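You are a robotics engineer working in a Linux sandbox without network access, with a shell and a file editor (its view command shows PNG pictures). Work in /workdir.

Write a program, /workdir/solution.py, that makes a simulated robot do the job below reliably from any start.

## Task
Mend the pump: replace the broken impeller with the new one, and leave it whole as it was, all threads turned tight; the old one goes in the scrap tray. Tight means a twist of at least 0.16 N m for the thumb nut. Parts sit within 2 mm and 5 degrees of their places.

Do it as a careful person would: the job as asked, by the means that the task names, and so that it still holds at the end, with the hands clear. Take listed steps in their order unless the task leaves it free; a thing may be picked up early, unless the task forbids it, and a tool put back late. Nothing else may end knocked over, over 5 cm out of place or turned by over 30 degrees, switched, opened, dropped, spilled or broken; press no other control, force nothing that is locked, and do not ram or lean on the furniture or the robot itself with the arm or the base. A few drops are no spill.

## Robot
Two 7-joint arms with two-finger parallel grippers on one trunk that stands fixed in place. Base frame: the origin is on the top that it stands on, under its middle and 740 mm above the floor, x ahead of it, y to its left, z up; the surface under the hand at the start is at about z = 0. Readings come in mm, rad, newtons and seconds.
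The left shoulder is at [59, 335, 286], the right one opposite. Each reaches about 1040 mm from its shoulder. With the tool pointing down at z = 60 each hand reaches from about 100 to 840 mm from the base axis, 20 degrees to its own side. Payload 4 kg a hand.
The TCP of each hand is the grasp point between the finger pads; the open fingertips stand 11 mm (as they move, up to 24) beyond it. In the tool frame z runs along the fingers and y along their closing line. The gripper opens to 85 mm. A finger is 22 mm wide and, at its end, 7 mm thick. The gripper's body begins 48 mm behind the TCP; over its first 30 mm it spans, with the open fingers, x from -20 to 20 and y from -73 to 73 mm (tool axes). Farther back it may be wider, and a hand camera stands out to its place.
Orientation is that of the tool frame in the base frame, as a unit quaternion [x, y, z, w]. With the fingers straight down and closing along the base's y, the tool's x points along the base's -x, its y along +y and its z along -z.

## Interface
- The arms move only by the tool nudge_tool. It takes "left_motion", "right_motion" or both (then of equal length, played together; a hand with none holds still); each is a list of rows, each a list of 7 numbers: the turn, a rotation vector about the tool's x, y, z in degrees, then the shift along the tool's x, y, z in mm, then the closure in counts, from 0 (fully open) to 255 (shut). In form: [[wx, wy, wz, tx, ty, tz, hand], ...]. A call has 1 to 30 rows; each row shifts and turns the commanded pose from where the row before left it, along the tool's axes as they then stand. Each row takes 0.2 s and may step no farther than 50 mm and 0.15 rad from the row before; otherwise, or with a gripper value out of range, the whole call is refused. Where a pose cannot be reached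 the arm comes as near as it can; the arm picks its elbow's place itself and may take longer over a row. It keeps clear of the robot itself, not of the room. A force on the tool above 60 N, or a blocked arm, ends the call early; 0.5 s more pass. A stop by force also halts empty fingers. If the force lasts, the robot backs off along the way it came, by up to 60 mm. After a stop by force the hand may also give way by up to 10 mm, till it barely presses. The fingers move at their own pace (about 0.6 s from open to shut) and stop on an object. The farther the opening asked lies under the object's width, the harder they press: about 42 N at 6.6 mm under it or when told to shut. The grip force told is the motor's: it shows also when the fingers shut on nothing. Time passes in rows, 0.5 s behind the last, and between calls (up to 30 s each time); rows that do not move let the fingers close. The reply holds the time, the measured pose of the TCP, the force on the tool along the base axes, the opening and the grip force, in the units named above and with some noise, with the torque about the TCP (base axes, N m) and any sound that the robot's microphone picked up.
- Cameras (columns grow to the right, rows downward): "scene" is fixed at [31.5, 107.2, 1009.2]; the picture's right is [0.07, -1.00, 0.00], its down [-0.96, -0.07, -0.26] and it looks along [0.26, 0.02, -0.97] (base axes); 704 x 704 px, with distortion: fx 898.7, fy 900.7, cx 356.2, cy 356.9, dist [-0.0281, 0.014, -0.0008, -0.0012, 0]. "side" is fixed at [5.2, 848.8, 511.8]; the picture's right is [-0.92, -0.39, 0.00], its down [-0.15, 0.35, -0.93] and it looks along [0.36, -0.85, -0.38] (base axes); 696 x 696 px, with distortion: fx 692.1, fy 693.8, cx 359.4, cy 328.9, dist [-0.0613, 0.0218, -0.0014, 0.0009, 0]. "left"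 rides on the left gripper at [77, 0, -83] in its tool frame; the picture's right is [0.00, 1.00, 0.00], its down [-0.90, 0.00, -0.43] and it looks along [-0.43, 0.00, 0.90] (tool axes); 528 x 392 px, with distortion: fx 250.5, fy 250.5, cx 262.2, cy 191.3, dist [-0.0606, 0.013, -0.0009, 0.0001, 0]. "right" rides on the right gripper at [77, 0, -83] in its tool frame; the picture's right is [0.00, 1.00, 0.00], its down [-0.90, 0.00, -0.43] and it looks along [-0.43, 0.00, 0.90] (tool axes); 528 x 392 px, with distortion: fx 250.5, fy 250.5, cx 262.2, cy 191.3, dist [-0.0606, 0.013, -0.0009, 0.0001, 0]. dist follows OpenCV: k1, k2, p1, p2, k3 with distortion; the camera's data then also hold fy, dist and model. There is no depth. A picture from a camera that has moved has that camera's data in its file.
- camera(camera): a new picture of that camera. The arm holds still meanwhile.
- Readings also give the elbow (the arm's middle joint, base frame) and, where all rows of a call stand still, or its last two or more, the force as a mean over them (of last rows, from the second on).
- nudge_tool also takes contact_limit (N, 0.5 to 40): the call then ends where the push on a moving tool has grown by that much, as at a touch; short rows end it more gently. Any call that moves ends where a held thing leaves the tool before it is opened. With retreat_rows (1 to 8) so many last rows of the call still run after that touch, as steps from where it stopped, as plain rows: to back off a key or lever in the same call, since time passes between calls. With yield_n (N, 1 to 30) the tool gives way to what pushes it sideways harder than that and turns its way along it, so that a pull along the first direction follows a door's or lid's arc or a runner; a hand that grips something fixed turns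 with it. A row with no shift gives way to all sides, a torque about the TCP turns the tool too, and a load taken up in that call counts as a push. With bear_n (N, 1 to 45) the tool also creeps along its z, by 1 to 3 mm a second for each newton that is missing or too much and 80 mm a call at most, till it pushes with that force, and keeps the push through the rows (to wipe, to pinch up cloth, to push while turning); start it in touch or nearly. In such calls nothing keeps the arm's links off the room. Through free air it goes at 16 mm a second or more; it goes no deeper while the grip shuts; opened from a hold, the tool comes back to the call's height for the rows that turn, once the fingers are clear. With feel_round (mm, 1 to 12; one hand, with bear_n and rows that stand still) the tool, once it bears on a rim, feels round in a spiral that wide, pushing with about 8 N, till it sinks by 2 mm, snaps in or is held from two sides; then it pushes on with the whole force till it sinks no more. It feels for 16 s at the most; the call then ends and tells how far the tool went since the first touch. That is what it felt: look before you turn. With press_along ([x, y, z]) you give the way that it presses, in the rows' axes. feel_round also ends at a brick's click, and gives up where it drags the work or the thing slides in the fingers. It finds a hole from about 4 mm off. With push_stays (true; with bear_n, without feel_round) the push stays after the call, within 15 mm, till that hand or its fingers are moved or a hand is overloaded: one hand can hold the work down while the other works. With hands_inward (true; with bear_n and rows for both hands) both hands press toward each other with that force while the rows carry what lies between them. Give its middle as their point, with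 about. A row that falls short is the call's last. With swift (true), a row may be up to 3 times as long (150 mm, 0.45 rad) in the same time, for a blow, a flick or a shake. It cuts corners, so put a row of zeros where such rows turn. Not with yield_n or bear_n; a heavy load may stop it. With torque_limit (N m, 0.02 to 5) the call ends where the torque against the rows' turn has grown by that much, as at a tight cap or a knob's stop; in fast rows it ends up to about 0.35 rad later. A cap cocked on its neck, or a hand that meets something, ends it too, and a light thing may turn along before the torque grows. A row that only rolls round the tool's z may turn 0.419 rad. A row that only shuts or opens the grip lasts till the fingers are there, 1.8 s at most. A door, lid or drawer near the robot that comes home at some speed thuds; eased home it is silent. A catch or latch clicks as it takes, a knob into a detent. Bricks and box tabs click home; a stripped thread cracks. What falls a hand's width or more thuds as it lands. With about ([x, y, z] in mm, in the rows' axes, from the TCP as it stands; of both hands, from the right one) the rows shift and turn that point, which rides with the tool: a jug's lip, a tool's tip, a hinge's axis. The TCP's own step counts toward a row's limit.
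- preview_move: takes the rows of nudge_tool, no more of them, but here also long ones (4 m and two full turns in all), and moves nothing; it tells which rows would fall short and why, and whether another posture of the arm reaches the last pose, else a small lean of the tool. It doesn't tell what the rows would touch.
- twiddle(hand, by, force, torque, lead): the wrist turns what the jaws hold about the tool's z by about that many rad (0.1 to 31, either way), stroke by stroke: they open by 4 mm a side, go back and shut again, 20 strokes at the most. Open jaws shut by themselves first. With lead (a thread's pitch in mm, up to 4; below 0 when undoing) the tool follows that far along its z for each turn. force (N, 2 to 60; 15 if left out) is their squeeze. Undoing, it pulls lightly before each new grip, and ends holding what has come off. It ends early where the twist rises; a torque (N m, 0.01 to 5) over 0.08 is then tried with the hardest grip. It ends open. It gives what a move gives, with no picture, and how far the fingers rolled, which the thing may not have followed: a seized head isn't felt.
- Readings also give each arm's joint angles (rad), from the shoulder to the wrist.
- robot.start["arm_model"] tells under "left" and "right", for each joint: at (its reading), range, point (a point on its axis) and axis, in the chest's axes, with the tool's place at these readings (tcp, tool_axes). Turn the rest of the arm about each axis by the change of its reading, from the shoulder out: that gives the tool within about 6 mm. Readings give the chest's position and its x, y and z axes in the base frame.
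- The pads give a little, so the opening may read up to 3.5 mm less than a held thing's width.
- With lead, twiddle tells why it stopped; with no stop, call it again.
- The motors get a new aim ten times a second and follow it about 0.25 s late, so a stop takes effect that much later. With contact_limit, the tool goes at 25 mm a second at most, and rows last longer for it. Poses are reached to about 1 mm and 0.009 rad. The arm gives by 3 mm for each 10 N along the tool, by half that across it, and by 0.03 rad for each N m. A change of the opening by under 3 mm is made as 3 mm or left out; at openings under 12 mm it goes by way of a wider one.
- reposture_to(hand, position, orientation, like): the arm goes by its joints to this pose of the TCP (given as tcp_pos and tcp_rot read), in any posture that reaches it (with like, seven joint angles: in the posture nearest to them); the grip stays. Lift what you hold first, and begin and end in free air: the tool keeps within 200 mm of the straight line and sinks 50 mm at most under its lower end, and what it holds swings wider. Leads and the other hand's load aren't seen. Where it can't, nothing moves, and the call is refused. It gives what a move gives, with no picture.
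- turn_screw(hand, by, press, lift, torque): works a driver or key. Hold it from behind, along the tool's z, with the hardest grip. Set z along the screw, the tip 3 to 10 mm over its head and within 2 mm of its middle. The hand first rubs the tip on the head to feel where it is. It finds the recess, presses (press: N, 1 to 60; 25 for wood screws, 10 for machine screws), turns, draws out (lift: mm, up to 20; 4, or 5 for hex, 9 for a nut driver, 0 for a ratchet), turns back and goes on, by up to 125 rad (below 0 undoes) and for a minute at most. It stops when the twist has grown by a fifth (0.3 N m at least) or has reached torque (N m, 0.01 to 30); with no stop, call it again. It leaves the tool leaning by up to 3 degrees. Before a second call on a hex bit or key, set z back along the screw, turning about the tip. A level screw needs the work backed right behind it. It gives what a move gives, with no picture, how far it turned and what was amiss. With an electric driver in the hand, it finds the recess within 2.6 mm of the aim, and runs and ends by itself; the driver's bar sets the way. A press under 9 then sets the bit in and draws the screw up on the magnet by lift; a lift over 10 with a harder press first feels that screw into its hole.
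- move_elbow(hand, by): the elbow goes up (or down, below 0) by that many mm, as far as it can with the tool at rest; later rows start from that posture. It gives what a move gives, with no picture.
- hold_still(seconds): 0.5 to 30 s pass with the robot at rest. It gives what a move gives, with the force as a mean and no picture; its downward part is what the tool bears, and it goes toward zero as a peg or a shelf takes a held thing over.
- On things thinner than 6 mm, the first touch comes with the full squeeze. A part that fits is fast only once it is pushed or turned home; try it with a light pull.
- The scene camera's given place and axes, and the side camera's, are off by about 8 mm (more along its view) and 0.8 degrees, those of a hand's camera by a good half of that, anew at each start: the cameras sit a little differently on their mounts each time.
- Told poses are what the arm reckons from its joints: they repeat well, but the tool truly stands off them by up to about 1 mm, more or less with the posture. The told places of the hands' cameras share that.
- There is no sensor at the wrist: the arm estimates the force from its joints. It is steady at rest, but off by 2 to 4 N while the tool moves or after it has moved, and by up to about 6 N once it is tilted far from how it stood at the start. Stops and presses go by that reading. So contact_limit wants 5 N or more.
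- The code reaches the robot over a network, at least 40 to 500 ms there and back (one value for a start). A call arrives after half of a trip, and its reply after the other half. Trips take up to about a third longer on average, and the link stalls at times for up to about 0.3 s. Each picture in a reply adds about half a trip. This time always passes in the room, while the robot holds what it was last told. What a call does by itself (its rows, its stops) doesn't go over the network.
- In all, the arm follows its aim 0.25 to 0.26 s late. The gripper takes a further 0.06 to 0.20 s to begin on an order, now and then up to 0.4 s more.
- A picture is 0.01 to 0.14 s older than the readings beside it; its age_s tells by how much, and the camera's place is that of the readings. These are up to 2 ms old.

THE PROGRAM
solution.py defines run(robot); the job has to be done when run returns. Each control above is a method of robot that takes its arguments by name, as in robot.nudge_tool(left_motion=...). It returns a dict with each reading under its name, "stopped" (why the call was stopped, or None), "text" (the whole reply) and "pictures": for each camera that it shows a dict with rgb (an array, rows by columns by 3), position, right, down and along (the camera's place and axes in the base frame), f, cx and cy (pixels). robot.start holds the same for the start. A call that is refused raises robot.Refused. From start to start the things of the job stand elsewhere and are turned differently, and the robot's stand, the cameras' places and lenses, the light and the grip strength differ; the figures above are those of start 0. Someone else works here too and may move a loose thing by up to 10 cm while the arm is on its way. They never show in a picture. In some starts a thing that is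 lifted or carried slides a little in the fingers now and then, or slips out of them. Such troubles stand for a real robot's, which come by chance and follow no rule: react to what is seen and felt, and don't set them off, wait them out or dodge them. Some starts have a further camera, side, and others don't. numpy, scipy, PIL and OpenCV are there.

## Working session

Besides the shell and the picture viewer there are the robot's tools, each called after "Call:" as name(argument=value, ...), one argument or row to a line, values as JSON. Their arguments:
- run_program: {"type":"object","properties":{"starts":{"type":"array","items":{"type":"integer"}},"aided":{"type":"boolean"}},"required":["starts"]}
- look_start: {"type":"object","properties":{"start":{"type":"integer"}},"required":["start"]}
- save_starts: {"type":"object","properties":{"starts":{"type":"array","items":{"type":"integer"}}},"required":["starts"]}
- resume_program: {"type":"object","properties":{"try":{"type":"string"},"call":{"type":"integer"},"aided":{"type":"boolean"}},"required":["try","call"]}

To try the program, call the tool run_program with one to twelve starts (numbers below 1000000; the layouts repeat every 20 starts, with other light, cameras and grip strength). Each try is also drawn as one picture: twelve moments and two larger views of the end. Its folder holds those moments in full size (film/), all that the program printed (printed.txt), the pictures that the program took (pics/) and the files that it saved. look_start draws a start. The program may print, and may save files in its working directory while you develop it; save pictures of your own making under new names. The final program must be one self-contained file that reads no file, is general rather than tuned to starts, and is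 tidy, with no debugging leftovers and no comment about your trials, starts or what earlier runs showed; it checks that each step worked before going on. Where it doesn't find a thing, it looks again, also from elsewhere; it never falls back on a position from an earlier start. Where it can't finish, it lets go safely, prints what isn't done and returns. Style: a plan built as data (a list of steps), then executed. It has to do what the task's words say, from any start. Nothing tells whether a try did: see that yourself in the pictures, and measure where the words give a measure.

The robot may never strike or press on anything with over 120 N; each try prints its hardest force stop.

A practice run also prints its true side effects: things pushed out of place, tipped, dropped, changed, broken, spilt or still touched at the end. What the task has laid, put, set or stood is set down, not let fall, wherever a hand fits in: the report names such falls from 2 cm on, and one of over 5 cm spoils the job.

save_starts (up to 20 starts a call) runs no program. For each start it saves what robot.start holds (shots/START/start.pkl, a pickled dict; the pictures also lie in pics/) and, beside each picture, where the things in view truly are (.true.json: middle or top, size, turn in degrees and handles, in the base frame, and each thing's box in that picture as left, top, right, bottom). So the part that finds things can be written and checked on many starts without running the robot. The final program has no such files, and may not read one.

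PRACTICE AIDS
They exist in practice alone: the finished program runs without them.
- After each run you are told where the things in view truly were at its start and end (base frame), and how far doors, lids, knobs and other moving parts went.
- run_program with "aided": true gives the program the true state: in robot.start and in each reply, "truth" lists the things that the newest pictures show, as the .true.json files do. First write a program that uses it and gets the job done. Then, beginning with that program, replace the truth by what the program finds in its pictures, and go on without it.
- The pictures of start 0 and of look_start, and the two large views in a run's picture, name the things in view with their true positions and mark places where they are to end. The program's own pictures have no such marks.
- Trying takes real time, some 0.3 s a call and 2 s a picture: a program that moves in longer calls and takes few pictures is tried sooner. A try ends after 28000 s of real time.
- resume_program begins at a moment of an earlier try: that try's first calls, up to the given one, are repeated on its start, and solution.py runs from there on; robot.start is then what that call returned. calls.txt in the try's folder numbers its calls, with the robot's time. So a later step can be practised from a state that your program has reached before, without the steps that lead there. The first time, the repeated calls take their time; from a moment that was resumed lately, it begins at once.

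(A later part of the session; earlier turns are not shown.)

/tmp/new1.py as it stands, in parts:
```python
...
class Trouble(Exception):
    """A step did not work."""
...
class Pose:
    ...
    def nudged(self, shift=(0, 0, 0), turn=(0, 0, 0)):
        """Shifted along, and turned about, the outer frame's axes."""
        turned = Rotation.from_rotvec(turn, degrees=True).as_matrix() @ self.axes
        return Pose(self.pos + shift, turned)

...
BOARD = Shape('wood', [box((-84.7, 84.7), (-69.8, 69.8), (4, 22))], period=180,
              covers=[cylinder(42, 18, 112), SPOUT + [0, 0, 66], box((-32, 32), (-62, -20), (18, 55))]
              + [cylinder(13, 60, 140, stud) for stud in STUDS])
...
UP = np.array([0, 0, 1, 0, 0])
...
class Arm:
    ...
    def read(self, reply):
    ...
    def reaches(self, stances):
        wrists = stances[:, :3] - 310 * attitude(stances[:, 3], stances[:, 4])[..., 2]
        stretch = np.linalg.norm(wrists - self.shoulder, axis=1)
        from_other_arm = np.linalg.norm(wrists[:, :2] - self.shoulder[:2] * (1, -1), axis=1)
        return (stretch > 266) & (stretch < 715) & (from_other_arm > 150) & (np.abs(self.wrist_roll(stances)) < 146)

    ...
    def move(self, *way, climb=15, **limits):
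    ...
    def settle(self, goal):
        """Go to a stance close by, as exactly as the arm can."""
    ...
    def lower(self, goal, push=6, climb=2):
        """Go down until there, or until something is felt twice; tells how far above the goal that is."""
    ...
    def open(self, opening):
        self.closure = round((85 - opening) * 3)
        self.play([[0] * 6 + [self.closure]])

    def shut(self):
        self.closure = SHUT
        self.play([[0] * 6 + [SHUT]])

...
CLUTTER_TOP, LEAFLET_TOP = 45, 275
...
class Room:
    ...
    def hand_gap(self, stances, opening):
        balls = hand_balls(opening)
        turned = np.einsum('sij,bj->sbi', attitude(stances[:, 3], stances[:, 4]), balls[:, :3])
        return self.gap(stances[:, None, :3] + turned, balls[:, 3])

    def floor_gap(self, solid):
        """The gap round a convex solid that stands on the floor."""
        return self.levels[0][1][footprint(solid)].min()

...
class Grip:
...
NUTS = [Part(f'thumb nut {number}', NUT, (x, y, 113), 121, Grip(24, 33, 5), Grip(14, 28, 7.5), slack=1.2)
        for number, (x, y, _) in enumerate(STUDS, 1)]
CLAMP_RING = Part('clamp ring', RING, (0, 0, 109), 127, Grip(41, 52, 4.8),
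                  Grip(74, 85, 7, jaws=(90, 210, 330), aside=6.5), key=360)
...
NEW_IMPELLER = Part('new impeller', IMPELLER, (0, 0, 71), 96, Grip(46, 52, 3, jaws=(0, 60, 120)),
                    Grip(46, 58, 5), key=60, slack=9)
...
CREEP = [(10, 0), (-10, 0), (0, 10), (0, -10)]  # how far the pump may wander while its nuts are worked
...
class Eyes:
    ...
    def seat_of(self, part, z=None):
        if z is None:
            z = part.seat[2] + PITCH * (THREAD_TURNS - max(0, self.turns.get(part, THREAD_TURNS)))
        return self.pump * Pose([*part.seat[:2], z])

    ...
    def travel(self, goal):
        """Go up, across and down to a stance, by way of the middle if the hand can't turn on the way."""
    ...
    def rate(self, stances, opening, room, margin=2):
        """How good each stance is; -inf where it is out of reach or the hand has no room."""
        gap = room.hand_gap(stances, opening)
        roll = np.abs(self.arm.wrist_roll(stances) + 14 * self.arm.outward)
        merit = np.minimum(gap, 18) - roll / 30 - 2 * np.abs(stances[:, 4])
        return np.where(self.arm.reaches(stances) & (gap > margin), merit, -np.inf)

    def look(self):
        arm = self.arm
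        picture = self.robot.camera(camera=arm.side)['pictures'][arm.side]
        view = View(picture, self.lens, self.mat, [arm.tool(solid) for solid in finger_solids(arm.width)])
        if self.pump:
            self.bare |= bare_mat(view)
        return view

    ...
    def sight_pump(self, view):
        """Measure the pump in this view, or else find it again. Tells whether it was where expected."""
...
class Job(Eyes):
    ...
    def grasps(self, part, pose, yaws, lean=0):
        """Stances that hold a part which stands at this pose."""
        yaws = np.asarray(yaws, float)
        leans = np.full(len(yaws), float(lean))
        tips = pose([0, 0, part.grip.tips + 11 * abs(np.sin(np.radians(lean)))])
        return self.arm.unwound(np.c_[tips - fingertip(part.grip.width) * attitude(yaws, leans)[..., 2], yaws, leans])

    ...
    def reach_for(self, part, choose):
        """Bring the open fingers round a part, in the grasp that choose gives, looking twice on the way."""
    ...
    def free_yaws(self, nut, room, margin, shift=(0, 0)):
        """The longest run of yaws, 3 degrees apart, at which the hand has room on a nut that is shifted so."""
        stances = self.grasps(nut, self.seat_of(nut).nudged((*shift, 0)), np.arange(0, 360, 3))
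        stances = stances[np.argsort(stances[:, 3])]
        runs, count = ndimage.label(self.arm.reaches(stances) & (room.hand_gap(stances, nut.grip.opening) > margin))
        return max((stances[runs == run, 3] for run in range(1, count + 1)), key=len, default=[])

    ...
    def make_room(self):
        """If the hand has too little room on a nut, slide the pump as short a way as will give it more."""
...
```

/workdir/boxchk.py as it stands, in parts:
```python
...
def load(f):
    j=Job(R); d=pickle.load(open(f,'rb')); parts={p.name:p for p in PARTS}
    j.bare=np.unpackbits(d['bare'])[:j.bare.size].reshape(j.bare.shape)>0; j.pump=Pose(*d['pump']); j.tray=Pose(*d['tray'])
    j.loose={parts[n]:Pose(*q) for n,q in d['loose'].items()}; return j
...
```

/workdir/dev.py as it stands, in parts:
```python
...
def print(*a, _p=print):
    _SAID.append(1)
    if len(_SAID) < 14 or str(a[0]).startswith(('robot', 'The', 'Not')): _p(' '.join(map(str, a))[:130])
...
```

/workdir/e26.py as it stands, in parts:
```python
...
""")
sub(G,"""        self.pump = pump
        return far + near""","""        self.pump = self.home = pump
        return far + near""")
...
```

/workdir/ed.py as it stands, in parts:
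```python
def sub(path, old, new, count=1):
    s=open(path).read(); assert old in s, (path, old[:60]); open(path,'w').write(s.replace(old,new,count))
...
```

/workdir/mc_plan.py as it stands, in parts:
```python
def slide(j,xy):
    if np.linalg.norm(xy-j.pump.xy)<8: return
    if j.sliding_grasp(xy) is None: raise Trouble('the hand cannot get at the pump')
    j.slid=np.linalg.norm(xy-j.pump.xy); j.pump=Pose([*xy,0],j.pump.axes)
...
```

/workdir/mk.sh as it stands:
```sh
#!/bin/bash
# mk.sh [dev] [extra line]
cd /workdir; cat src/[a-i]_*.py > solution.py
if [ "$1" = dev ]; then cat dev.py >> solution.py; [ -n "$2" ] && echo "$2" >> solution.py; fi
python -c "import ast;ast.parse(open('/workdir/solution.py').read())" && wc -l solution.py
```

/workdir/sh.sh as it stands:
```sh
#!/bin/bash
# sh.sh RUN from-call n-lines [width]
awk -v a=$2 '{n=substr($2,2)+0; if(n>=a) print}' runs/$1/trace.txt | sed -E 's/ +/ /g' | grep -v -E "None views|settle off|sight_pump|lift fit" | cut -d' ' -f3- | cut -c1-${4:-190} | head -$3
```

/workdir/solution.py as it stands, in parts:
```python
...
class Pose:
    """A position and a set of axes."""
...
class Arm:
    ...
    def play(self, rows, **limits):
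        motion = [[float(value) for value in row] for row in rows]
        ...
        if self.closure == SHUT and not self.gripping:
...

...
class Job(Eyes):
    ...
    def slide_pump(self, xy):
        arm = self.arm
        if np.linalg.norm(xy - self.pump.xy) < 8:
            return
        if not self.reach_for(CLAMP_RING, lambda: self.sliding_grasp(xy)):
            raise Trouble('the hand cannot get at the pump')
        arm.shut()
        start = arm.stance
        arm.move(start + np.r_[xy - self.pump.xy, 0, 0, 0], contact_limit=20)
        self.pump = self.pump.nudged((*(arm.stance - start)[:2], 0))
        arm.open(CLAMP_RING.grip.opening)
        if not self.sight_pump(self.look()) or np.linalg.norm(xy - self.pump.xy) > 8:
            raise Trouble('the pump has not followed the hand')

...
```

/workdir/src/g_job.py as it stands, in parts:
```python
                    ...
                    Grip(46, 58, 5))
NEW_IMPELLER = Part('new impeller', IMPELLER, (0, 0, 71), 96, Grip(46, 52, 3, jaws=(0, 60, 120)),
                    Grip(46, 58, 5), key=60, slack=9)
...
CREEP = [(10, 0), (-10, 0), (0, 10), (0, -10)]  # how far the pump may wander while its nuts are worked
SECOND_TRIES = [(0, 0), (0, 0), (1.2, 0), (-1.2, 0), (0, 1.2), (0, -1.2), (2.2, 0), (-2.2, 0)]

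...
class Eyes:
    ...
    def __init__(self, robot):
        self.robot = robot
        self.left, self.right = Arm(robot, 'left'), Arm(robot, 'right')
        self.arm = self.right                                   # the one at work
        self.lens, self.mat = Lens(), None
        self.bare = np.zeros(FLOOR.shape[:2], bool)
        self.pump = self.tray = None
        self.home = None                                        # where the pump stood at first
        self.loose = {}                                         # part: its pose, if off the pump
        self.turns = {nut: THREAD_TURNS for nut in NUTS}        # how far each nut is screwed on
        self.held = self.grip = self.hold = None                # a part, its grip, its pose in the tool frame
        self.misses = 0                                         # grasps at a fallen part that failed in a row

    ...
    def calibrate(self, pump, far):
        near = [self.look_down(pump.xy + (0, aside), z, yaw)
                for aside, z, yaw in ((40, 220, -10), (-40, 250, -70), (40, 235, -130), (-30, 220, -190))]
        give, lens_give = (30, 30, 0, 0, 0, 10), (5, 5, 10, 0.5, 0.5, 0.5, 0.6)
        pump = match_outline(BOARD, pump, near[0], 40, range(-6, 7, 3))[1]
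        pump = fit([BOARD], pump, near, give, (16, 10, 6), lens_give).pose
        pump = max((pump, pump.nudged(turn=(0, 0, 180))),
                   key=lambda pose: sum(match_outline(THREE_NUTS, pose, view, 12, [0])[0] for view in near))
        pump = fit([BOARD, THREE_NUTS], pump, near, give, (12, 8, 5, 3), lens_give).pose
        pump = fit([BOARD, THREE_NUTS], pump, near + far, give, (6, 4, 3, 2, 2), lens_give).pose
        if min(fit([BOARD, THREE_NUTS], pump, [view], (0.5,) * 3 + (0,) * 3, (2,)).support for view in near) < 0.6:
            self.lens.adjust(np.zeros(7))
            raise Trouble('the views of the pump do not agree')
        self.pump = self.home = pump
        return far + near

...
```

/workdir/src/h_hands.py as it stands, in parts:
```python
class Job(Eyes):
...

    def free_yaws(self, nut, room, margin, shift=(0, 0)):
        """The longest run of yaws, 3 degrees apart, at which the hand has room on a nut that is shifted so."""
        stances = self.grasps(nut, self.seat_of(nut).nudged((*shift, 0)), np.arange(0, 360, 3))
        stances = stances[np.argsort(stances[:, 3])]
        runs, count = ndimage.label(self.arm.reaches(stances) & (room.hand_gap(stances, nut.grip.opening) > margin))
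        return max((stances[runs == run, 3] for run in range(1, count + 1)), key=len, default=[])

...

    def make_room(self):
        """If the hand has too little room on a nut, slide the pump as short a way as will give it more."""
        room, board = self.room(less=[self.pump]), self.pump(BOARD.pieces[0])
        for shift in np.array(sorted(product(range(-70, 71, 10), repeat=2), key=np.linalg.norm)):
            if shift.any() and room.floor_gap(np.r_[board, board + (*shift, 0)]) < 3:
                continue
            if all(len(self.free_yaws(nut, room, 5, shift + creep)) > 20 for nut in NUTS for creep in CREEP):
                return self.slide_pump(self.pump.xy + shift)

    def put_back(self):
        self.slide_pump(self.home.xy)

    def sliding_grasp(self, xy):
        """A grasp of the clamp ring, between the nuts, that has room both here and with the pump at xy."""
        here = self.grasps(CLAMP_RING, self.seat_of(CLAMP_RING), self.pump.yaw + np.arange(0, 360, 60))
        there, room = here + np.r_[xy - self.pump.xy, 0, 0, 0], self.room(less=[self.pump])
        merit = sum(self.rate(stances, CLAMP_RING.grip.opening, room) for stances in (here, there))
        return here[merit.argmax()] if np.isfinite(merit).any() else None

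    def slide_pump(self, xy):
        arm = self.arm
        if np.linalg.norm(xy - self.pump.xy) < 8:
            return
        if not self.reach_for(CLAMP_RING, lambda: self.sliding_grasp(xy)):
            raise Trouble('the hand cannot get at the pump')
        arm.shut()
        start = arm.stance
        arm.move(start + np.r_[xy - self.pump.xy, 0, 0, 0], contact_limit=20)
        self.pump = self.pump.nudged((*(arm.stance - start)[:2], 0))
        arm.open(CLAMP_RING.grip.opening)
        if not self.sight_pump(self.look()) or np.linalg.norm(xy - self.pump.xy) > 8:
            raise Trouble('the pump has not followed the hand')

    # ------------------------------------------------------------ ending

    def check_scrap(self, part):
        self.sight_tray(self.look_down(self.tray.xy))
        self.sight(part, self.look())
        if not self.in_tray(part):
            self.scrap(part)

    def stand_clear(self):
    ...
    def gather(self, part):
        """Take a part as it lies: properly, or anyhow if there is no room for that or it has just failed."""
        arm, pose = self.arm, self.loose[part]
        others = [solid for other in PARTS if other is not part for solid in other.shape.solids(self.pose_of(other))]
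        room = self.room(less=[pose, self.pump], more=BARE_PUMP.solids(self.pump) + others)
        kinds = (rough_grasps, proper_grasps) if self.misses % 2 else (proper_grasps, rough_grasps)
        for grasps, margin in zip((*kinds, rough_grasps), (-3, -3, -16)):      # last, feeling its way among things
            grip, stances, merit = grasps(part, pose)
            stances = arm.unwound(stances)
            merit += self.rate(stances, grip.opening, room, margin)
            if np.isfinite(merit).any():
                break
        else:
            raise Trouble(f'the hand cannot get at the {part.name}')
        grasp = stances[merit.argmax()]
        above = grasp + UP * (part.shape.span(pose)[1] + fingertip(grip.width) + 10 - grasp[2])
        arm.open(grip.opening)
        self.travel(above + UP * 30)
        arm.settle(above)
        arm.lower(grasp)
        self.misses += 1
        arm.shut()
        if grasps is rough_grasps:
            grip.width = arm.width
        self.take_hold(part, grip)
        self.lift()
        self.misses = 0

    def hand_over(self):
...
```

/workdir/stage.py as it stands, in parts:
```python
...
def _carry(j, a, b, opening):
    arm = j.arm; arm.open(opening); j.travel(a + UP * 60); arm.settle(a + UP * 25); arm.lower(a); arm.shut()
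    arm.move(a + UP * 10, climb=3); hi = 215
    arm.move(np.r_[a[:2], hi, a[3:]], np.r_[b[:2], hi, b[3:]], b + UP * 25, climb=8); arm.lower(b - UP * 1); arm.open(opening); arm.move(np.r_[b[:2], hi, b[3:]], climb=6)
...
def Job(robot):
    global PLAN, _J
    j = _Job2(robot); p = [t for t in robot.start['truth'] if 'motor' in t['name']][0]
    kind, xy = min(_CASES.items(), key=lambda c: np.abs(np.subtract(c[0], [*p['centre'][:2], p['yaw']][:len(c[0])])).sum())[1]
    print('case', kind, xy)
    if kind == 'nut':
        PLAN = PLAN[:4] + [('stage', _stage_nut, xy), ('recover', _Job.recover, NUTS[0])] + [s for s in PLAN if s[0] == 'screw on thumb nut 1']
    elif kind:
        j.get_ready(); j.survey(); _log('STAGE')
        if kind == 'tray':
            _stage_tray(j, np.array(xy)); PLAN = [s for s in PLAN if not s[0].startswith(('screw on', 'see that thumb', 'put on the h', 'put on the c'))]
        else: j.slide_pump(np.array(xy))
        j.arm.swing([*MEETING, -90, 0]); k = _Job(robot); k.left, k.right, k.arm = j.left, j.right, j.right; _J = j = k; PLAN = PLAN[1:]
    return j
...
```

```bash
cd /workdir; for n in 11 18 8; do echo == $n; ./sh.sh 067_start$n 0 900 220 | grep -E "TROUBLE|SLID|STAGE|!nudge|== make|== slide" | cut -c1-220; done; echo == 6; ./sh.sh 067_start6 60 200 200 | tail -50
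```

```text
== 11
#18 STAGE
#31 SLID to [ 382 -189] pump=[ 376. -190.1 0. ] yaw=-87.7 err=[-1. -0.1] dyaw=0 z=0 tilt=0 pump [377.0, -190.0] -88.0 nuts [(1, 0.0), (2, 0.0), (3, 0.0)]
#47 == make room round the pump
#61 ** TROUBLE the pump has not followed the hand [slide_pump < new < make_room]
#64 == make room round the pump
#78 SLID to [ 335. -189.6] pump=[ 338.9 -190.3 0. ] yaw=-86.4 err=[-0.1 -0.3] dyaw=-0 z=0 tilt=0 pump [339.0, -190.0] -86.0 nuts [(1, 0.0), (2, 0.0), (3, 0.0)]
#429 !nudge_tool ['heard: pop'] None rolled=None p=[ 339.8 -190.2 119.5] w=16.0 q=[ 0.2 0.3 -0.3 2.2 0.2 0.6 0.5]
#519 ** TROUBLE the hand cannot get at the new impeller [fetch < put_on]
#574 !nudge_tool ['heard: snap'] stopped in row 12 (right hand): the force on the tool changed by as much as was asked; the commanded pose now lies on the row's line, as far along as the tool got rolled=None p=[ 339.3 -1
#907 == slide the pump back to where it stood
#920 SLID to [ 376.2 -190.2] pump=[ 369.6 -190.6 0. ] yaw=-85.6 err=[-0.4 -0.6] dyaw=0 z=0 tilt=0 pump [370.0, -190.0] -86.0 nuts [(1, 246.0), (2, 250.0), (3, 244.0)]
== 18
#18 STAGE
#31 SLID to [ 200 -165] pump=[ 202.3 -161.5 0. ] yaw=-64.7 err=[0.3 0.5] dyaw=0 z=0 tilt=0 pump [202.0, -162.0] -65.0 nuts [(1, 0.0), (2, 0.0), (3, 0.0)]
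#47 == make room round the pump
#58 ** TROUBLE the pump has not followed the hand [slide_pump < new < make_room]
#61 == make room round the pump
#75 SLID to [ 227.2 -122.9] pump=[ 224.1 -128.4 0. ] yaw=-65.2 err=[ 0.1 -0.4] dyaw=-0 z=0 tilt=0 pump [224.0, -128.0] -65.0 nuts [(1, 0.0), (2, 0.0), (3, 0.0)]
#389 !nudge_tool ['heard: pop'] None rolled=None p=[ 224. -129.7 119.2] w=16.0 q=[ 0.5 0.3 -0.4 2.3 0.2 0.6 0.4]
#471 !nudge_tool ['heard: snap'] stopped in row 11 (right hand): the force on the tool changed by as much as was asked; the commanded pose now lies on the row's line, as far along as the tool got rolled=None p=[ 224. -12
#535 ** TROUBLE the spout does not point as it did [check_spout < put_on]
#839 == slide the pump back to where it stood
#853 SLID to [ 202.1 -161.5] pump=[ 204.3 -156.9 0. ] yaw=-65.0 err=[0.3 0.1] dyaw=-0 z=0 tilt=0 pump [204.0, -157.0] -65.0 nuts [(1, 268.0), (2, 252.0), (3, 250.0)]
== 8
#18 STAGE
#34 SLID to [ 195 -160] pump=[ 195.9 -155.7 0. ] yaw=-99.7 err=[-1.1 0.3] dyaw=0 z=0 tilt=0 pump [197.0, -156.0] -100.0 nuts [(1, 0.0), (2, 0.0), (3, 0.0)]
#50 == make room round the pump
#64 SLID to [ 215.8 -125.7] pump=[ 212.6 -130. 0. ] yaw=-99.8 err=[-0.4 0. ] dyaw=0 z=0 tilt=0 pump [213.0, -130.0] -100.0 nuts [(1, 0.0), (2, 0.0), (3, 0.0)]
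#379 !nudge_tool ['heard: pop'] None rolled=None p=[ 210.3 -128.6 119.5] w=15.7 q=[ 0.6 0.2 -0.4 2.4 0.2 0.6 0.5]
#493 !nudge_tool ['heard: snap'] stopped in row 11 (right hand): the force on the tool changed by as much as was asked; the commanded pose now lies on the row's line, as far along as the tool got rolled=None p=[ 210.4 -1
#790 == slide the pump back to where it stood
#806 SLID to [ 195.8 -155.7] pump=[ 198.5 -150.9 0. ] yaw=-99.5 err=[-0.5 0.1] dyaw=0 z=0 tilt=0 pump [199.0, -151.0] -100.0 nuts [(1, 242.0), (2, 302.0), (3, 262.0)]
== 6
#83 check_hold z=65.3 hold=[-0.2 -0. 28.5] s=0.91 err=[ 0.2 -0.7] dyaw=158 z=66 tilt=0
#86 lower short=4.7 off=[0.2 0.6] F=[-0.4 2.3 3.3]
#87 check_hold z=-0.3 hold=[-0.2 -0. 28.5] s=0.99 err=[ 0.1 -0.5] dyaw=158 z=0 tilt=0
#91 sight thumb nut s=0.89 n=63 at=[299.5 -39.3 0. ] d=[-0.6 0.2 0. ] err=[-0.5 -0.3] dyaw=158 z=0 tilt=0
#91 == stage
#92 sight thumb nut s=0.87 n=62 at=[299.6 -39.2 0. ] d=[0. 0.1 0. ] err=[-0.4 -0.2] dyaw=158 z=0 tilt=0
#98 ** TROUBLE the fingers are empty [play < shut < _carry < _stage_nut]
#98 == put things right
#101 !nudge_tool ['right hand out of reach, approached as far as the arm can: row 9 (row 9: joint 6 at its end (1 is at the shoulder); short by 21.0 mm and 0.017 rad)'] None rolled=None p=[304.9 -28. 
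#102 SWING right by free_hands
#102 == stage
#103 sight thumb nut NONE err=[15.6 58.8] dyaw=155 z=0 tilt=0
#103 SEEK the thumb nut 1 -> [283.8 -98.6 -0. ] err=[-0.2 -0.6] dyaw=5 z=0 tilt=0
#118 STAGED nut
#118 == recover
#121 SWING right by free_hands
#127 ANYWAY thumb nut place=[ 405. -190. 14.7] s=0.00 n=0 at=[ 418.7 -169.6 14.7] tilt=90 yaw=-104 low=3.1 TRUE [([453.0, -190.0, 11.0], 0), ([196.0, 38.0, 123.0], 0), ([120.0, -7.0, 123.0], 0)]
#131 vote 0.264 [ 455. -190. 14.] views=2
#137 ANYWAY thumb nut place=[ 455. -190. 14.] s=0.92 n=140 at=[ 450.6 -189.3 1.8] tilt=7 yaw=-27 low=0.9 TRUE [([453.0, -190.0, 11.0], 0), ([196.0, 38.0, 123.0], 0), ([120.0, -7.0, 123.0], 0)]
#140 !nudge_tool stopped in row 17 (right hand): the force on the tool passed its limit at 60 N (the readings are from after the stop); the commanded pose is now the measured one rolled=None p=[ 447.5
#140 ** TROUBLE stopped in row 17 (right hand): the force on the tool passed its limit at 60 N (the readings are from after the stop); the commanded pose is now the measured one [play < move < travel 
#140 == put things right
#143 SWING right by free_hands
#149 ANYWAY thumb nut place=[ 452.2 -190.1 16.4] s=0.96 n=151 at=[ 450.3 -191.1 1.4] tilt=8 yaw=-2 low=0.5 TRUE [([453.0, -190.0, 11.0], 0), ([196.0, 38.0, 123.0], 0), ([120.0, -7.0, 123.0], 0)]
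#158 take_hold thumb nut s=0.75 n=50 at=[ 450.6 -190.5 1.5] yaw=-1.8 d=[0.3 0.6 0. ] err=[-2.4 -0.5] dyaw=-135 z=0 tilt=0
#158 HOLD thumb nut 1 hold=[ 9.4 -0.3 31. ] w=23.2 ff=29.8 stance=[ 446.1 -190. 33.5 -1.4 25. ] q=[ 1. 0.7 0.7 2.4 0.7 -0.3 1.8]
#163 lower short=9.9 off=[0.1 0.3] F=[1.3 1.8 3.9]
#167 !nudge_tool ['right hand out of reach, approached as far as the arm can: row 9 (row 9: the arm would meet the other arm; short by 19.0 mm and 0.0 rad)'] None rolled=None p=[112.6 124.5 367.9] w=3
#168 SWING right by free_hands
#174 ANYWAY thumb nut place=[119.8 119.7 19.6] s=0.90 n=184 at=[121.5 117.7 0.3] tilt=3 yaw=122 low=-0.1 TRUE [([121.0, 118.0, 11.0], 0), ([196.0, 38.0, 123.0], 0), ([120.0, -7.0, 123.0], 0)]
#174 == recover
#177 SWING right by free_hands
#183 ANYWAY thumb nut place=[121.5 117.7 14.7] s=0.92 n=191 at=[121. 118.6 0.4] tilt=0 yaw=1 low=0.3 TRUE [([121.0, 118.0, 11.0], 0), ([196.0, 38.0, 123.0], 0), ([120.0, -7.0, 123.0], 0)]
#183 == screw on thumb nut 1
#185 sight thumb nut s=0.91 n=60 at=[121.2 118.3 0. ] d=[ 0.2 -0.3 0. ] err=[0.2 0.3] dyaw=-136 z=0 tilt=0
#188 sight thumb nut s=0.96 n=90 at=[121. 118.5 0. ] d=[-0.2 0.2 0. ] err=[0. 0.5] dyaw=-136 z=0 tilt=0
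#195 take_hold thumb nut s=0.98 n=64 at=[120.8 118. 0. ] yaw=-31.8 d=[-0.3 -0.5 0. ] err=[0.8 0. ] dyaw=-136 z=0 tilt=1
#195 HOLD thumb nut 1 hold=[-0.4 -0.1 27.9] w=24.0 ff=29.5 stance=[120.7 118.5 27.9 -46.9 0. ] q=[ 1.2 0.8 -0.3 1.8 0.3 0.6 0.6]
#198 check_hold z=150.1 hold=[-0.4 -0.1 27.9] s=0.90 err=[ 0.3 -0.3] dyaw=-136 z=150 tilt=0
#200 check_hold z=131.1 hold=[-0.4 -0.1 27.9] s=0.88 err=[ 0.8 -0.6] dyaw=-135 z=132 tilt=0
#206 lower short=4.7 off=[ 0.3 -0.1] F=[1.6 3.8 2.4]
#207 check_hold z=118.8 hold=[-0.4 -0.1 27.9] s=0.96 err=[0.6 0.2] dyaw=-135 z=119 tilt=0
#225 !nudge_tool stopped in row 9 (right hand): the torque grew by the amount asked; the commanded pose is now the measured one rolled=None p=[196. -49.7 144.3] w=23.2 q=[ 0.8 0.3 -0.4 2.2 0.2 0.7 0.9
#227 above_seat thumb nut 1 3.9 s=0.97 err=[ 0.4 -0.1] dyaw=-164 z=117 tilt=0
#227 ** TROUBLE thumb nut 1 has not run down [screw_on]
#227 == put things right
#230 SWING right by free_hands
#230 == screw on thumb nut 1
#240 RANGE [-190. 10.] pump [171.0, -7.0] -120.0 nuts [(1, 164.0), (2, 0.0), (3, 0.0)]
#268 above_seat thumb nut 1 -0.2 s=0.90 err=[-0.6 -0.2] dyaw=77 z=113 tilt=0
```

```bash
cd /workdir; grep -E "#(13[7-9]|14[0-3]|15[0-9]|22[0-7]) " runs/067_start6/trace.txt | cut -c1-420; sed -n 136,142p runs/067_start6/calls.txt | cut -c1-300; ls runs/067_start6/ runs/067_start6/film | head -60; grep -E "#(4[7-9][0-9]|5[0-3][0-9]) " runs/067_start11/trace.txt | grep -E "==|HOLD|TROUBLE|ANYWAY|sight new" | cut -c1-200
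```

```text
  340.9 #137    ANYWAY thumb nut place=[ 455. -190.   14.] s=0.92 n=140 at=[ 450.6 -189.3    1.8] tilt=7 yaw=-27 low=0.9 TRUE [([453.0, -190.0, 11.0], 0), ([196.0, 38.0, 123.0], 0), ([120.0, -7.0, 123.0], 0)]
  354.6 #140    !nudge_tool  stopped in row 17 (right hand): the force on the tool passed its limit at 60 N (the readings are from after the stop); the commanded pose is now the measured one rolled=None p=[ 447.5 -191.9  124.3] w=32.7 q=[0.8 0.4 0.4 2.3 0.4 0.1 2.4]
  354.6 #140  ** TROUBLE stopped in row 17 (right hand): the force on the tool passed its limit at 60 N (the readings are from after the stop); the commanded pose is now the measured one [play < move < travel < gather < stand_up < recover]
  354.6 #140  == put things right
  364.8 #143      SWING right by free_hands
  396.6 #158      take_hold thumb nut s=0.75 n=50 at=[ 450.6 -190.5    1.5] yaw=-1.8 d=[0.3 0.6 0. ] err=[-2.4 -0.5] dyaw=-135 z=0 tilt=0
  396.6 #158    HOLD thumb nut 1 hold=[ 9.4 -0.3 31. ] w=23.2 ff=29.8 stance=[ 446.1 -190.    33.5   -1.4   25. ] q=[ 1.   0.7  0.7  2.4  0.7 -0.3  1.8]
  566.8 #225    !nudge_tool  stopped in row 9 (right hand): the torque grew by the amount asked; the commanded pose is now the measured one rolled=None p=[196.  -49.7 144.3] w=23.2 q=[ 0.8  0.3 -0.4  2.2  0.2  0.7  0.9]
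  567.8 #227      sight_pump pump motor s=0.98 n=144 at=[170.9  -7.    0.2] yaw=-119.9 d=[ 0.1 -0.3  0.2] err=[-0.1  0. ] dyaw=0 z=0 tilt=0
  567.8 #227      above_seat thumb nut 1 3.9 s=0.97 err=[ 0.4 -0.1] dyaw=-164 z=117 tilt=0
  567.8 #227  ** TROUBLE thumb nut 1 has not run down [screw_on]
  567.8 #227  == put things right
136 340.9 s nudge_tool
137 341.1 s camera
138 344.0 s nudge_tool
139 350.7 s nudge_tool
140 354.6 s nudge_tool
141 356.7 s nudge_tool
142 359.5 s nudge_tool
runs/067_start6/:
calls.txt
film
film.png
meta.pkl
pics
printed.txt
solution.py
state_0000.pkl
state_0004.pkl
state_0018.pkl
state_0091.pkl
state_0098.pkl
state_0102.pkl
state_0118.pkl
state_0140.pkl
state_0174.pkl
state_0183.pkl
state_0227.pkl
state_0230.pkl
trace.txt

runs/067_start6/film:
00_0s.png
01_25s.png
02_64s.png
03_91s.png
04_117s.png
05_146s.png
06_220s.png
07_276s.png
08_351s.png
09_440s.png
10_609s.png
11_678s.png
 1055.8 #472      sight new impeller s=0.89 n=156 at=[ 116.3 -210.7    0. ] d=[0.1 0.2 0. ] err=[ 0.3 -0.7] dyaw=-0 z=0 tilt=0
 1065.3 #479    HOLD new impeller hold=[ 1.9  0.  28.4] w=46.1 ff=38.7 stance=[ 119.6 -201.7   26.6 -109.6   25. ] q=[ 0.9  0.7 -0.4  2.4  0.5  0.6 -0.5]
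 1089.3 #491      sight new impeller s=0.89 n=134 at=[ 380.4 -320.6   -0. ] d=[ 0.1 -0.5 -0. ] err=[-0.6  0.4] dyaw=-0 z=0 tilt=0
 1093.8 #493      sight new impeller s=0.98 n=121 at=[ 380.4 -321.3   -0. ] d=[-0.  -0.7  0. ] err=[-0.6 -0.3] dyaw=-0 z=0 tilt=0
 1098.3 #496      sight new impeller NONE err=[86.4  1.7] dyaw=-0 z=0 tilt=0
 1108.7 #499      sight new impeller s=0.97 n=110 at=[ 293.  -322.2   -0. ] d=[ 0.1  0.3 -0. ] err=[-1.   0.8] dyaw=-0 z=0 tilt=0
 1113.1 #502      sight new impeller s=0.93 n=149 at=[ 293.3 -322.1   -0. ] d=[0.3 0.  0. ] err=[-0.7  0.9] dyaw=-0 z=0 tilt=0
 1121.4 #508    HOLD new impeller hold=[-2.2 -0.1 27.3] w=46.1 ff=38.5 stance=[ 294.9 -329.3   26.5  -79.1  -20. ] q=[-0.5  0.6 -0.2  2.4 -0.6  0.3  2.7]
 1143.0 #519      sight new impeller s=0.95 n=121 at=[340.3  69.7  -0. ] d=[ 0.2 -0.  -0. ] err=[-0.7 -0.3] dyaw=-0 z=0 tilt=0
 1143.0 #519  ** TROUBLE the hand cannot get at the new impeller [fetch < put_on]
 1143.0 #519  == put things right
 1170.4 #528    ANYWAY new impeller place=[340.3  69.7   1.1] s=0.95 n=384 at=[340.5  69.5   0.1] tilt=0 yaw=41 low=0.0 TRUE [([341.0, 70.0, 8.0], 0)]
 1170.4 #528  == put on the new impeller
 1183.2 #531      sight new impeller s=0.95 n=116 at=[340.5  69.5  -0. ] d=[ 0. -0. -0.] err=[-0.5 -0.5] dyaw=-0 z=0 tilt=0
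 1187.5 #534      sight new impeller s=0.95 n=168 at=[340.7  69.7  -0. ] d=[0.2 0.2 0. ] err=[-0.3 -0.3] dyaw=-0 z=0 tilt=0
 1194.7 #539    HOLD new impeller hold=[-0.4 -0.2 24.6] w=46.1 ff=38.5 stance=[340.3  69.6  24.6 -49.5  -0.1] q=[ 0.9  0.8 -0.2  1.7  0.2  0.7  1.2]
```

View /workdir/runs/067_start6/film/08_351s.png

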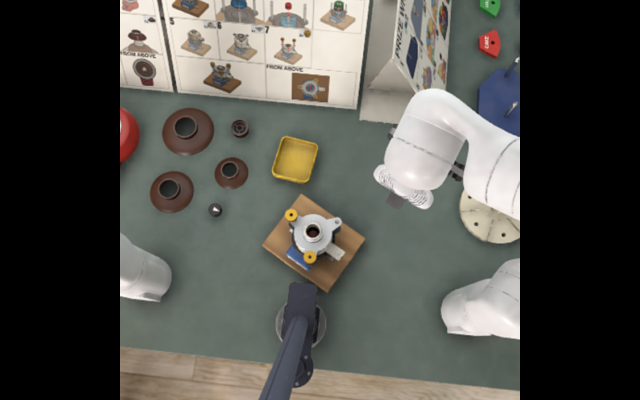

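```bash
cd /workdir; python - <<'E'
import pickle
M=pickle.load(open('runs/067_start6/meta.pkl','rb'))
seen={}
for m in M:
    for t in m['truth']:
        if 'centre' in t and t['name'] not in('thumb nut',):
            k=(t['name'],tuple(round(x/3) for x in t['centre']))
            if k not in seen: seen[k]=1; print(m['n'],t['name'],t['centre'],t.get('size'),t.get('yaw'),t.get('foot_top_z'))
E
```

```text
6 pump motor [171.0, -6.0, 61.0] [170.0, 140.0, 121.0] -120.0 [0.0, 121.0]
6 new impeller [312.0, -222.0, 8.0] [46.0, 46.0, 16.0] 69.0 [0.0, 16.0]
6 coin trap [171.0, -6.0, 86.0] [58.0, 58.0, 39.0] -120.0 [66.0, 105.0]
6 pump housing [162.0, -20.0, 97.0] [108.0, 75.0, 61.0] -120.0 [66.0, 127.0]
6 clamp ring [176.0, 4.0, 116.0] [97.0, 108.0, 15.0] -120.0 [109.0, 124.0]
6 lock cap [171.0, -6.0, 94.0] [16.0, 16.0, 13.0] -120.0 [87.0, 100.0]
6 broken impeller [171.0, -6.0, 79.0] [46.0, 46.0, 16.0] -120.0 [71.0, 87.0]
6 prize wheel leaflet [675.0, -187.0, 133.0] [420.0, 193.0, 265.0] 0.0 [0.0, 265.0]
6 wheel disc [290.0, -395.0, 16.0] [160.0, 160.0, 32.0] 14.0 [0.0, 32.0]
6 fountain base [338.0, 490.0, 40.0] [150.0, 205.0, 80.0] -90.0 [0.0, 80.0]
6 wheel stand [531.0, -410.0, 50.0] [192.0, 124.0, 100.0] 0.0 [0.0, 100.0]
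6 auger [230.0, 640.0, 79.0] [24.0, 24.0, 134.0] -70.0 [12.0, 146.0]
8 pump leaflet [589.0, 140.0, 133.0] [420.0, 193.0, 265.0] -90.0 [0.0, 265.0]
8 scrap tray [351.0, 55.0, 11.0] [85.0, 95.0, 22.0] 81.0 [0.0, 22.0]
8 crown [415.0, 190.0, 9.0] [41.0, 41.0, 18.0] -90.0 [0.0, 18.0]
8 small tier [310.0, 195.0, 12.0] [76.0, 76.0, 24.0] -90.0 [0.0, 24.0]
8 switch knob [220.0, 215.0, 9.0] [28.0, 28.0, 17.0] -20.0 [0.0, 17.0]
12 medium tier [253.0, 320.0, 13.0] [98.0, 98.0, 25.0] -90.0 [0.0, 25.0]
103 auger nut [215.0, 570.0, 12.0] [24.0, 24.0, 24.0] -90.0 [0.0, 24.0]
123 prize wheel leaflet [677.0, -181.0, 133.0] [420.0, 193.0, 265.0] -1.0 [0.0, 265.0]
123 pointer [325.0, -530.0, 5.0] [60.0, 28.0, 10.0] 6.0 [0.0, 10.0]
125 pointer post [450.0, -530.0, 30.0] [21.0, 21.0, 60.0] 0.0 [0.0, 60.0]
145 prize wheel leaflet [679.0, -178.0, 133.0] [420.0, 193.0, 265.0] -2.0 [0.0, 265.0]
158 prize wedge [700.0, -375.0, 6.0] [50.0, 77.0, 12.0] -87.0 [0.0, 12.0]
170 large tier [400.0, 310.0, 13.0] [120.0, 120.0, 26.0] -90.0 [0.0, 26.0]
```

```bash
cd /workdir; grep -E "#(4[7-9]|5[0-9]|6[01]) " runs/067_start11/trace.txt | cut -c1-200;  sed -n 54,61p runs/067_start11/calls.txt; echo; grep -E "#(4[7-9]|5[0-9]|6[01]) " runs/067_start18/trace.txt | cut -c1-200; sed -n 52,58p runs/067_start18/calls.txt; grep -l "SEEK the pump" runs/*/trace.txt | head -20; grep -h "SEEK the pump" runs/0[3-6]*/trace.txt | cut -c1-150 | head
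```

```text
  108.2 #47     lens [2.47, -2.33, 0.64, -0.39, 0.07, 0.72, 0.11] err=[-0.8 -0.2] dyaw=0 z=0 tilt=0
  108.2 #47     SEEK the tray -> [145.  -77.7   0. ] err=[-1.  -0.7] dyaw=-0 z=0 tilt=0
  108.2 #47     SEEK the new impeller -> [ 116.2 -210.2    0. ] err=[ 0.2 -0.2] dyaw=-0 z=0 tilt=0
  108.2 #47   == make room round the pump
  118.9 #49       sight_pump pump motor s=1.00 n=199 at=[ 376.2 -190.4    0.1] yaw=-87.7 d=[-0.  -0.2  0.1] err=[-0.8 -0.4] dyaw=0 z=0 tilt=0
  123.2 #52       sight_pump pump motor s=0.99 n=184 at=[ 375.9 -190.2    0.1] yaw=-87.7 d=[-0.3  0.2  0.1] err=[-1.1 -0.2] dyaw=0 z=0 tilt=0
  128.4 #56       settle off=[-0.1  0.5  0.4 -0.  -0.1]
  136.8 #61       sight_pump pump motor s=1.00 n=212 at=[ 345.  -189.6    0.2] yaw=-85.7 d=[ 3.3 -0.3  0.2] err=[-1.  -0.6] dyaw=0 z=0 tilt=0
  136.8 #61   ** TROUBLE the pump has not followed the hand [slide_pump < new < make_room]
  136.8 #61   == put things right
54 126.3 s nudge_tool
55 127.4 s nudge_tool
56 128.4 s nudge_tool
57 130.9 s nudge_tool
58 132.2 s nudge_tool
59 134.6 s nudge_tool
60 136.8 s nudge_tool
61 137.1 s camera

   89.7 #47     lens [2.53, 2.23, -3.08, -1.01, 0.22, 0.63, 0.08] err=[0.1 0.5] dyaw=0 z=0 tilt=0
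   89.7 #47     SEEK the tray -> [262.1  91.3   0. ] err=[0.1 0.3] dyaw=0 z=0 tilt=0
   89.7 #47     SEEK the new impeller -> [390.  120.5   0. ] err=[-1.   0.5] dyaw=0 z=0 tilt=0
   89.7 #47   == make room round the pump
   99.8 #49       sight_pump pump motor s=1.00 n=189 at=[ 202.2 -161.6    0. ] yaw=-64.6 d=[ 0.1 -0.1  0. ] err=[0.2 0.4] dyaw=0 z=0 tilt=0
  103.1 #52       sight_pump pump motor s=1.00 n=188 at=[ 202.3 -161.5    0.1] yaw=-64.5 d=[0.  0.1 0.1] err=[0.3 0.5] dyaw=0 z=0 tilt=0
  111.1 #58       sight_pump pump motor s=1.00 n=200 at=[ 217.2 -142.9    0.1] yaw=-64.8 d=[0.8 0.2 0.1] err=[0.2 0.1] dyaw=0 z=0 tilt=0
  111.1 #58   ** TROUBLE the pump has not followed the hand [slide_pump < new < make_room]
  111.1 #58   == put things right
  117.2 #61       SWING right by free_hands
  117.2 #61   == make room round the pump
52 103.2 s camera
53 104.3 s nudge_tool
54 106.4 s nudge_tool
55 107.6 s nudge_tool
56 109.7 s nudge_tool
57 111.1 s nudge_tool
58 111.1 s camera
runs/017_start0/trace.txt
runs/021_start111/trace.txt
runs/048_start215/trace.txt
  136.2 #60     SEEK the pump -> [ 323.5 -105.1    0. ] 
```

```bash
cd /workdir; cat ed.py; cat > e27.py <<'E'
from ed import *
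sub(G, "Grip(46, 52, 3, jaws=(0, 60, 120)),", "Grip(46, 52, 3, jaws=(0, 60, 120), leeway=8),")
sub(G, """        self.home = None                                        # where the pump stood at first
""", """        self.slid = np.zeros(2)                                 # how far the hand has slid the pump
""")
sub(G, "        self.pump = self.home = pump\n", "        self.pump = pump\n")
sub(G, """SECOND_TRIES =""", """DRAG = 6                                        # how far it lags behind the hand that slides it
SECOND_TRIES =""")
sub(H, '''    def free_yaws(self, nut, room, margin, shift=(0, 0)):
        """The longest run of yaws, 3 degrees apart, at which the hand has room on a nut that is shifted so."""
        stances = self.grasps(nut, self.seat_of(nut).nudged((*shift, 0)), np.arange(0, 360, 3))
        stances = stances[np.argsort(stances[:, 3])]
        runs, count = ndimage.label(self.arm.reaches(stances) & (room.hand_gap(stances, nut.grip.opening) > margin))
''', '''    def free_yaws(self, part, room, margin, shift=(0, 0)):
        """The longest run of yaws, 3 degrees apart, at which the hand has room on a seated part, shifted so."""
        stances = self.grasps(part, self.seat_of(part).nudged((*shift, 0)), np.arange(0, 360, 3))
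        stances = stances[np.argsort(stances[:, 3])]
        runs, count = ndimage.label(self.arm.reaches(stances) & (room.hand_gap(stances, part.grip.opening) > margin))
''')
s = open(H).read()
a = s.index('    def make_room(self):'); b = s.index('    # ------------------------------------------------------------ ending')
s = s[:a] + '''    def make_room(self):
        """If the hand has too little room on the pump, slide that as short a way as will give it more."""
        room = self.room(less=[self.pump])
        for shift in np.array(sorted(product(range(-70, 71, 10), repeat=2), key=np.linalg.norm)):
            yaws = (self.free_yaws(part, room, 5, shift + creep) for part in (*NUTS, NEW_IMPELLER) for creep in CREEP)
            if (not shift.any() or self.can_slide(shift, room)) and all(len(run) > 20 for run in yaws):
                return self.slide_pump(shift)

    def put_back(self):
        if self.can_slide(-self.slid, self.room(less=[self.pump])):
            self.slide_pump(-self.slid)

    def can_slide(self, shift, room):
        board = self.pump(BOARD.pieces[0])
        return room.floor_gap(np.r_[board, board + (*shift, 0)]) > 3

    def sliding_grasp(self, shift):
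        """A grasp of the clamp ring, between the nuts, that has room both before and after this shift."""
        here = self.grasps(CLAMP_RING, self.seat_of(CLAMP_RING), self.pump.yaw + np.arange(0, 360, 60))
        there, room = here + np.r_[shift, 0, 0, 0], self.room(less=[self.pump])
        merit = sum(self.rate(stances, CLAMP_RING.grip.opening, room) for stances in (here, there))
        return here[merit.argmax()] if np.isfinite(merit).any() else None

    def slide_pump(self, shift):
        arm, length = self.arm, np.linalg.norm(shift)
        if length < 8:
            return
        if not self.reach_for(CLAMP_RING, lambda: self.sliding_grasp(shift)):
            raise Trouble('the hand cannot get at the pump')
        arm.shut()
        start, before = arm.stance, self.pump.xy
        arm.move(start + np.r_[shift * (1 + DRAG / length), 0, 0, 0], contact_limit=30)
        arm.open(CLAMP_RING.grip.opening)
        self.pump = self.pump.nudged((*(arm.stance - start)[:2] - shift * DRAG / length, 0))
        self.sight_pump(self.look())
        self.slid += self.pump.xy - before
        if np.linalg.norm(self.pump.xy - before - shift) > 8:
            raise Trouble('the pump has not followed the hand')

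''' + s[b:]
open(H, 'w').write(s)
sub(H, '''        self.travel(above + UP * 30)
        arm.settle(above)
        arm.lower(grasp)
        self.misses += 1
        arm.shut()
''', '''        self.misses += 1
        self.travel(above + UP * (LEAFLET_TOP - above[2]))
        if arm.lower(above, push=10, climb=5) > 5:
            raise Trouble(f'something is in the way to the {part.name}')
        arm.settle(above)
        arm.lower(grasp)
        arm.shut()
''')
E
cp -r src /tmp/src_067; python e27.py && ./mk.sh; cat mc_plan.py | head -70
```

```text
def sub(path, old, new, count=1):
    s=open(path).read(); assert old in s, (path, old[:60]); open(path,'w').write(s.replace(old,new,count))
def cut(path, start, end, new):
    s=open(path).read(); a=s.index(start); b=s.index(end,a) if end else len(s); open(path,'w').write(s[:a]+new+s[b:])
A,B,C,D,E,F,G,H,I=['src/'+n+'.py' for n in 'a_head b_shapes c_view d_fit e_arm f_room g_job h_hands i_plan'.split()]
1703 solution.py
def slide(j,xy):
    if np.linalg.norm(xy-j.pump.xy)<8: return
    if j.sliding_grasp(xy) is None: raise Trouble('the hand cannot get at the pump')
    j.slid=np.linalg.norm(xy-j.pump.xy); j.pump=Pose([*xy,0],j.pump.axes)
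Job.slide_pump=slide
def fetch(j,part,notes):
    for _ in range(2):
        g=j.best_grasp(part,True)
        if g is not None: return grab(j,part,g)
        g=j.best_grasp(part)
        if g is None: break
        notes.append('regrasp '+part.name); grab(j,part,g); down(j,part)
    raise Trouble('the hand cannot fetch '+part.name)
def plan(j,notes):
    j.slid=0; j.home=j.pump; j.make_room()
    if j.slid: notes.append(f'slid {j.slid//20*20:.0f}')
    for n in NUTS:
        a,b=j.stroke_range(n)
        if b-a<60: notes.append('short stroke')
        grab(j,n,j.nut_grasp(n,1)); down(j,n)
    for p in STACK:
        g=j.best_grasp(p)
        if g is None: raise Trouble('the hand cannot take off '+p.name)
        grab(j,p,g); down(j,p)
    p=OLD_IMPELLER; g=j.best_grasp(p)
    if g is None: raise Trouble('the hand cannot take off '+p.name)
    grab(j,p,g)
    ls=list(product(range(0,360,15),range(-30,31,5))); poses=[j.tipped(Pose([*j.tray.xy,TRAY_FLOOR],yaw=y),l) for y,l in ls]
    st=np.array([j.holding_at(q) for q in poses]); m=j.rate(st,p.grip.opening,j.room(less=[j.tray]))-np.maximum(np.abs(wrap(st[:,3]-j.tray.yaw,180))-30,0)
    if not np.isfinite(m).any(): raise Trouble('the hand cannot get at the tray')
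    if ls[m.argmax()][1]: notes.append(f'tip {abs(ls[m.argmax()][1])}')
    if abs(wrap(st[m.argmax(),3]-j.tray.yaw,180))>45: notes.append('askew')
    j.held=None; j.loose[p]=upright(poses[m.argmax()],4)
    for p in [NEW_IMPELLER,*STACK[::-1],*NUTS[::-1]]:
        fetch(j,p,notes); j.held=None; del j.loose[p]
    j.put_back()
```

```bash
cd /workdir; cat > e28.py <<'E'
from ed import *
sub(H, '''        arm.open(CLAMP_RING.grip.opening)
        self.pump = self.pump.nudged((*(arm.stance - start)[:2] - shift * DRAG / length, 0))
''', '''        self.pump = self.pump.nudged((*(arm.stance - start)[:2], 0))
        arm.open(CLAMP_RING.grip.opening)
''')
sub('mc_plan.py', '''def slide(j,xy):
    if np.linalg.norm(xy-j.pump.xy)<8: return
    if j.sliding_grasp(xy) is None: raise Trouble('the hand cannot get at the pump')
    j.slid=np.linalg.norm(xy-j.pump.xy); j.pump=Pose([*xy,0],j.pump.axes)''', '''def slide(j,shift):
    if np.linalg.norm(shift)<8: return
    if j.sliding_grasp(shift) is None: raise Trouble('the hand cannot get at the pump')
    j.slid=j.slid+shift; j.pump=Pose([*j.pump.xy+shift,0],j.pump.axes)''')
sub('mc_plan.py', '''    j.slid=0; j.home=j.pump; j.make_room()
    if j.slid: notes.append(f'slid {j.slid//20*20:.0f}')''', '''    j.slid=np.zeros(2); j.make_room()
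    if j.slid.any(): notes.append(f'slid {np.linalg.norm(j.slid)//20*20:.0f}')''')
sub('mc_plan.py', "    j.put_back()", "    j.put_back()\n    if j.slid.any(): notes.append('not put back')")
sub('stage.py', "else: j.slide_pump(np.array(xy))", "else: j.slide_pump(np.array(xy) - j.pump.xy)")
sub('stage.py', "arm.lower(a); arm.shut()", "arm.lower(a); arm.closure = 254; arm.play([[0] * 6 + [254]])")
E
python e28.py && ./mk.sh; cp solution.py /tmp/new2.py; cat mc.py; cat boxchk.py | head -40; nproc
```

```text
1703 solution.py
import pickle,glob,numpy as np,sys,collections
from multiprocessing import Pool
exec(open(sys.argv[1]).read())
np.set_printoptions(precision=0,suppress=True)
class R: start=pickle.load(open('shots/0/start.pkl','rb'))
DY={0:100,1:100,2:100,5:100,17:100,9:50,14:50,11:-50}
def states():
    seen={}
    for d in sorted(glob.glob('runs/0[45]*'),reverse=True):
        s=int(d.split('start')[1])
        if s%20 in seen: continue
        fs=[f for f in sorted(glob.glob(d+'/state_*.pkl')) if pickle.load(open(f,'rb'))['words']=='put on the new impeller']
        if fs: seen[s%20]=fs[0]
    return sorted(seen.items())
ST=states()
def foot(shape,pose): return footprint(pose(shape.pieces[0]))
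def sample(seed):
    g=np.random.default_rng(seed); s,f=ST[seed%len(ST)]; dy=DY.get(s,0)
    j=Job(R); d=pickle.load(open(f,'rb'))
    j.bare=np.unpackbits(d['bare'])[:j.bare.size].reshape(j.bare.shape)>0
    zone=(FLOOR[...,0]>70)&(FLOOR[...,0]<452)&(FLOOR[...,1]>-262+dy)&(FLOOR[...,1]<168+dy)
    j.bare|=zone&(FLOOR[...,1]<150+dy)
    def draw(shape,yaws,others):
        for _ in range(300):
            p=Pose([g.uniform(100,452),g.uniform(-262,168)+dy,0],yaw=g.uniform(*yaws)); m=foot(shape,p)
            if (m&~zone).any() or np.hypot(*p.xy)<125 or (m&footprint(cylinder(90,0,1))).any(): continue
            if all(CELL*dist[m].min()>gap for dist,gap in others): return p,ndimage.distance_transform_edt(~m)
        return None,None
    while True:
        pump,dp=draw(BOARD,(-125,-60),[]); tray,dt=draw(TRAY,(0,180),[(dp,20)])
        if not tray: continue
        imp,_=draw(IMPELLER,(0,60),[(dp,45),(dt,40)])
        if imp: break
    j.pump,j.tray=pump,tray; j.loose[NEW_IMPELLER]=imp
    j.claim(BOARD,pump); j.claim(TRAY,tray); j.claim(IMPELLER,imp)
    return j,dy
def at(j,st): j.arm.stance=j.arm.unwound(st); j.arm.tool=tool_of(st)
def grab(j,part,st,grip=None):
    pose=j.pose_of(part); at(j,st); j.held,j.grip,j.hold=part,grip or part.grip,j.arm.tool.inverse()*pose; j.loose[part]=pose
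def down(j,part):
    p=j.free_place(); at(j,j.holding_at(p)); j.held=None; j.loose[part]=p
exec(open('mc_plan.py').read())
def one(seed):
    j,dy=sample(seed); tag=f'{seed} dy={dy} pump={j.pump.xy} {j.pump.yaw:.0f} tray={j.tray.xy} {j.tray.yaw:.0f} imp={j.loose[NEW_IMPELLER].xy} {j.loose[NEW_IMPELLER].yaw:.0f}'
    notes=[]
    try: plan(j,notes)
    except Trouble as e: return str(e),tag,notes
    return None,tag,notes
if __name__=='__main__':
    seeds=range(int(sys.argv[2])) if len(sys.argv)==3 else map(int,sys.argv[2:])
    with Pool() as p: res=p.map(one,list(seeds),1)
    print(collections.Counter(r[0] for r in res)); print(collections.Counter(n for r in res for n in r[2]))
    for r in sorted((r for r in res if r[0]),key=lambda r:r[0])[:45]: print(r[0][9:],'|',r[1],r[2])
import pickle,glob,numpy as np,re,sys
src=open('solution.py').read(); exec(src)
np.set_printoptions(precision=0,suppress=True)
class R: start=pickle.load(open('shots/0/start.pkl','rb'))
old=hand_balls
def load(f):
    j=Job(R); d=pickle.load(open(f,'rb')); parts={p.name:p for p in PARTS}
    j.bare=np.unpackbits(d['bare'])[:j.bare.size].reshape(j.bare.shape)>0; j.pump=Pose(*d['pump']); j.tray=Pose(*d['tray'])
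    j.loose={parts[n]:Pose(*q) for n,q in d['loose'].items()}; return j
def states():
    seen={}
    for d in sorted(glob.glob('runs/0[45]*'),reverse=True):
        s=int(d.split('start')[1])
        fs=[f for f in sorted(glob.glob(d+'/state_*.pkl')) if pickle.load(open(f,'rb'))['words']=='unscrew thumb nut 1']
        if fs and s%20 not in seen: seen[s%20]=fs[0]
    return sorted(seen.items())
if __name__=='__main__':
  for s,f in states():
    out=[]
    for k in (0,1):
        hand_balls=(lambda o: np.r_[old(o),[(-38,0,-100,26)]]) if k else old
        j=load(f); r=[]
        for n in NUTS:
            try: a,b=j.stroke_range(n); r.append(int(b-a))
            except Trouble: r.append(None)
        g=j.best_grasp(NEW_IMPELLER,True); h=j.best_grasp(NEW_IMPELLER)
        out.append(f"{r} seat={g is not None} any={h if h is None else h[3:]} on={[j.best_grasp(p) is not None for p in STACK+[OLD_IMPELLER]].count(True)}")
    print(s,j.pump.xy,j.loose[NEW_IMPELLER].xy,out[0],'' if out[0]==out[1] else '-> '+out[1])
2
```

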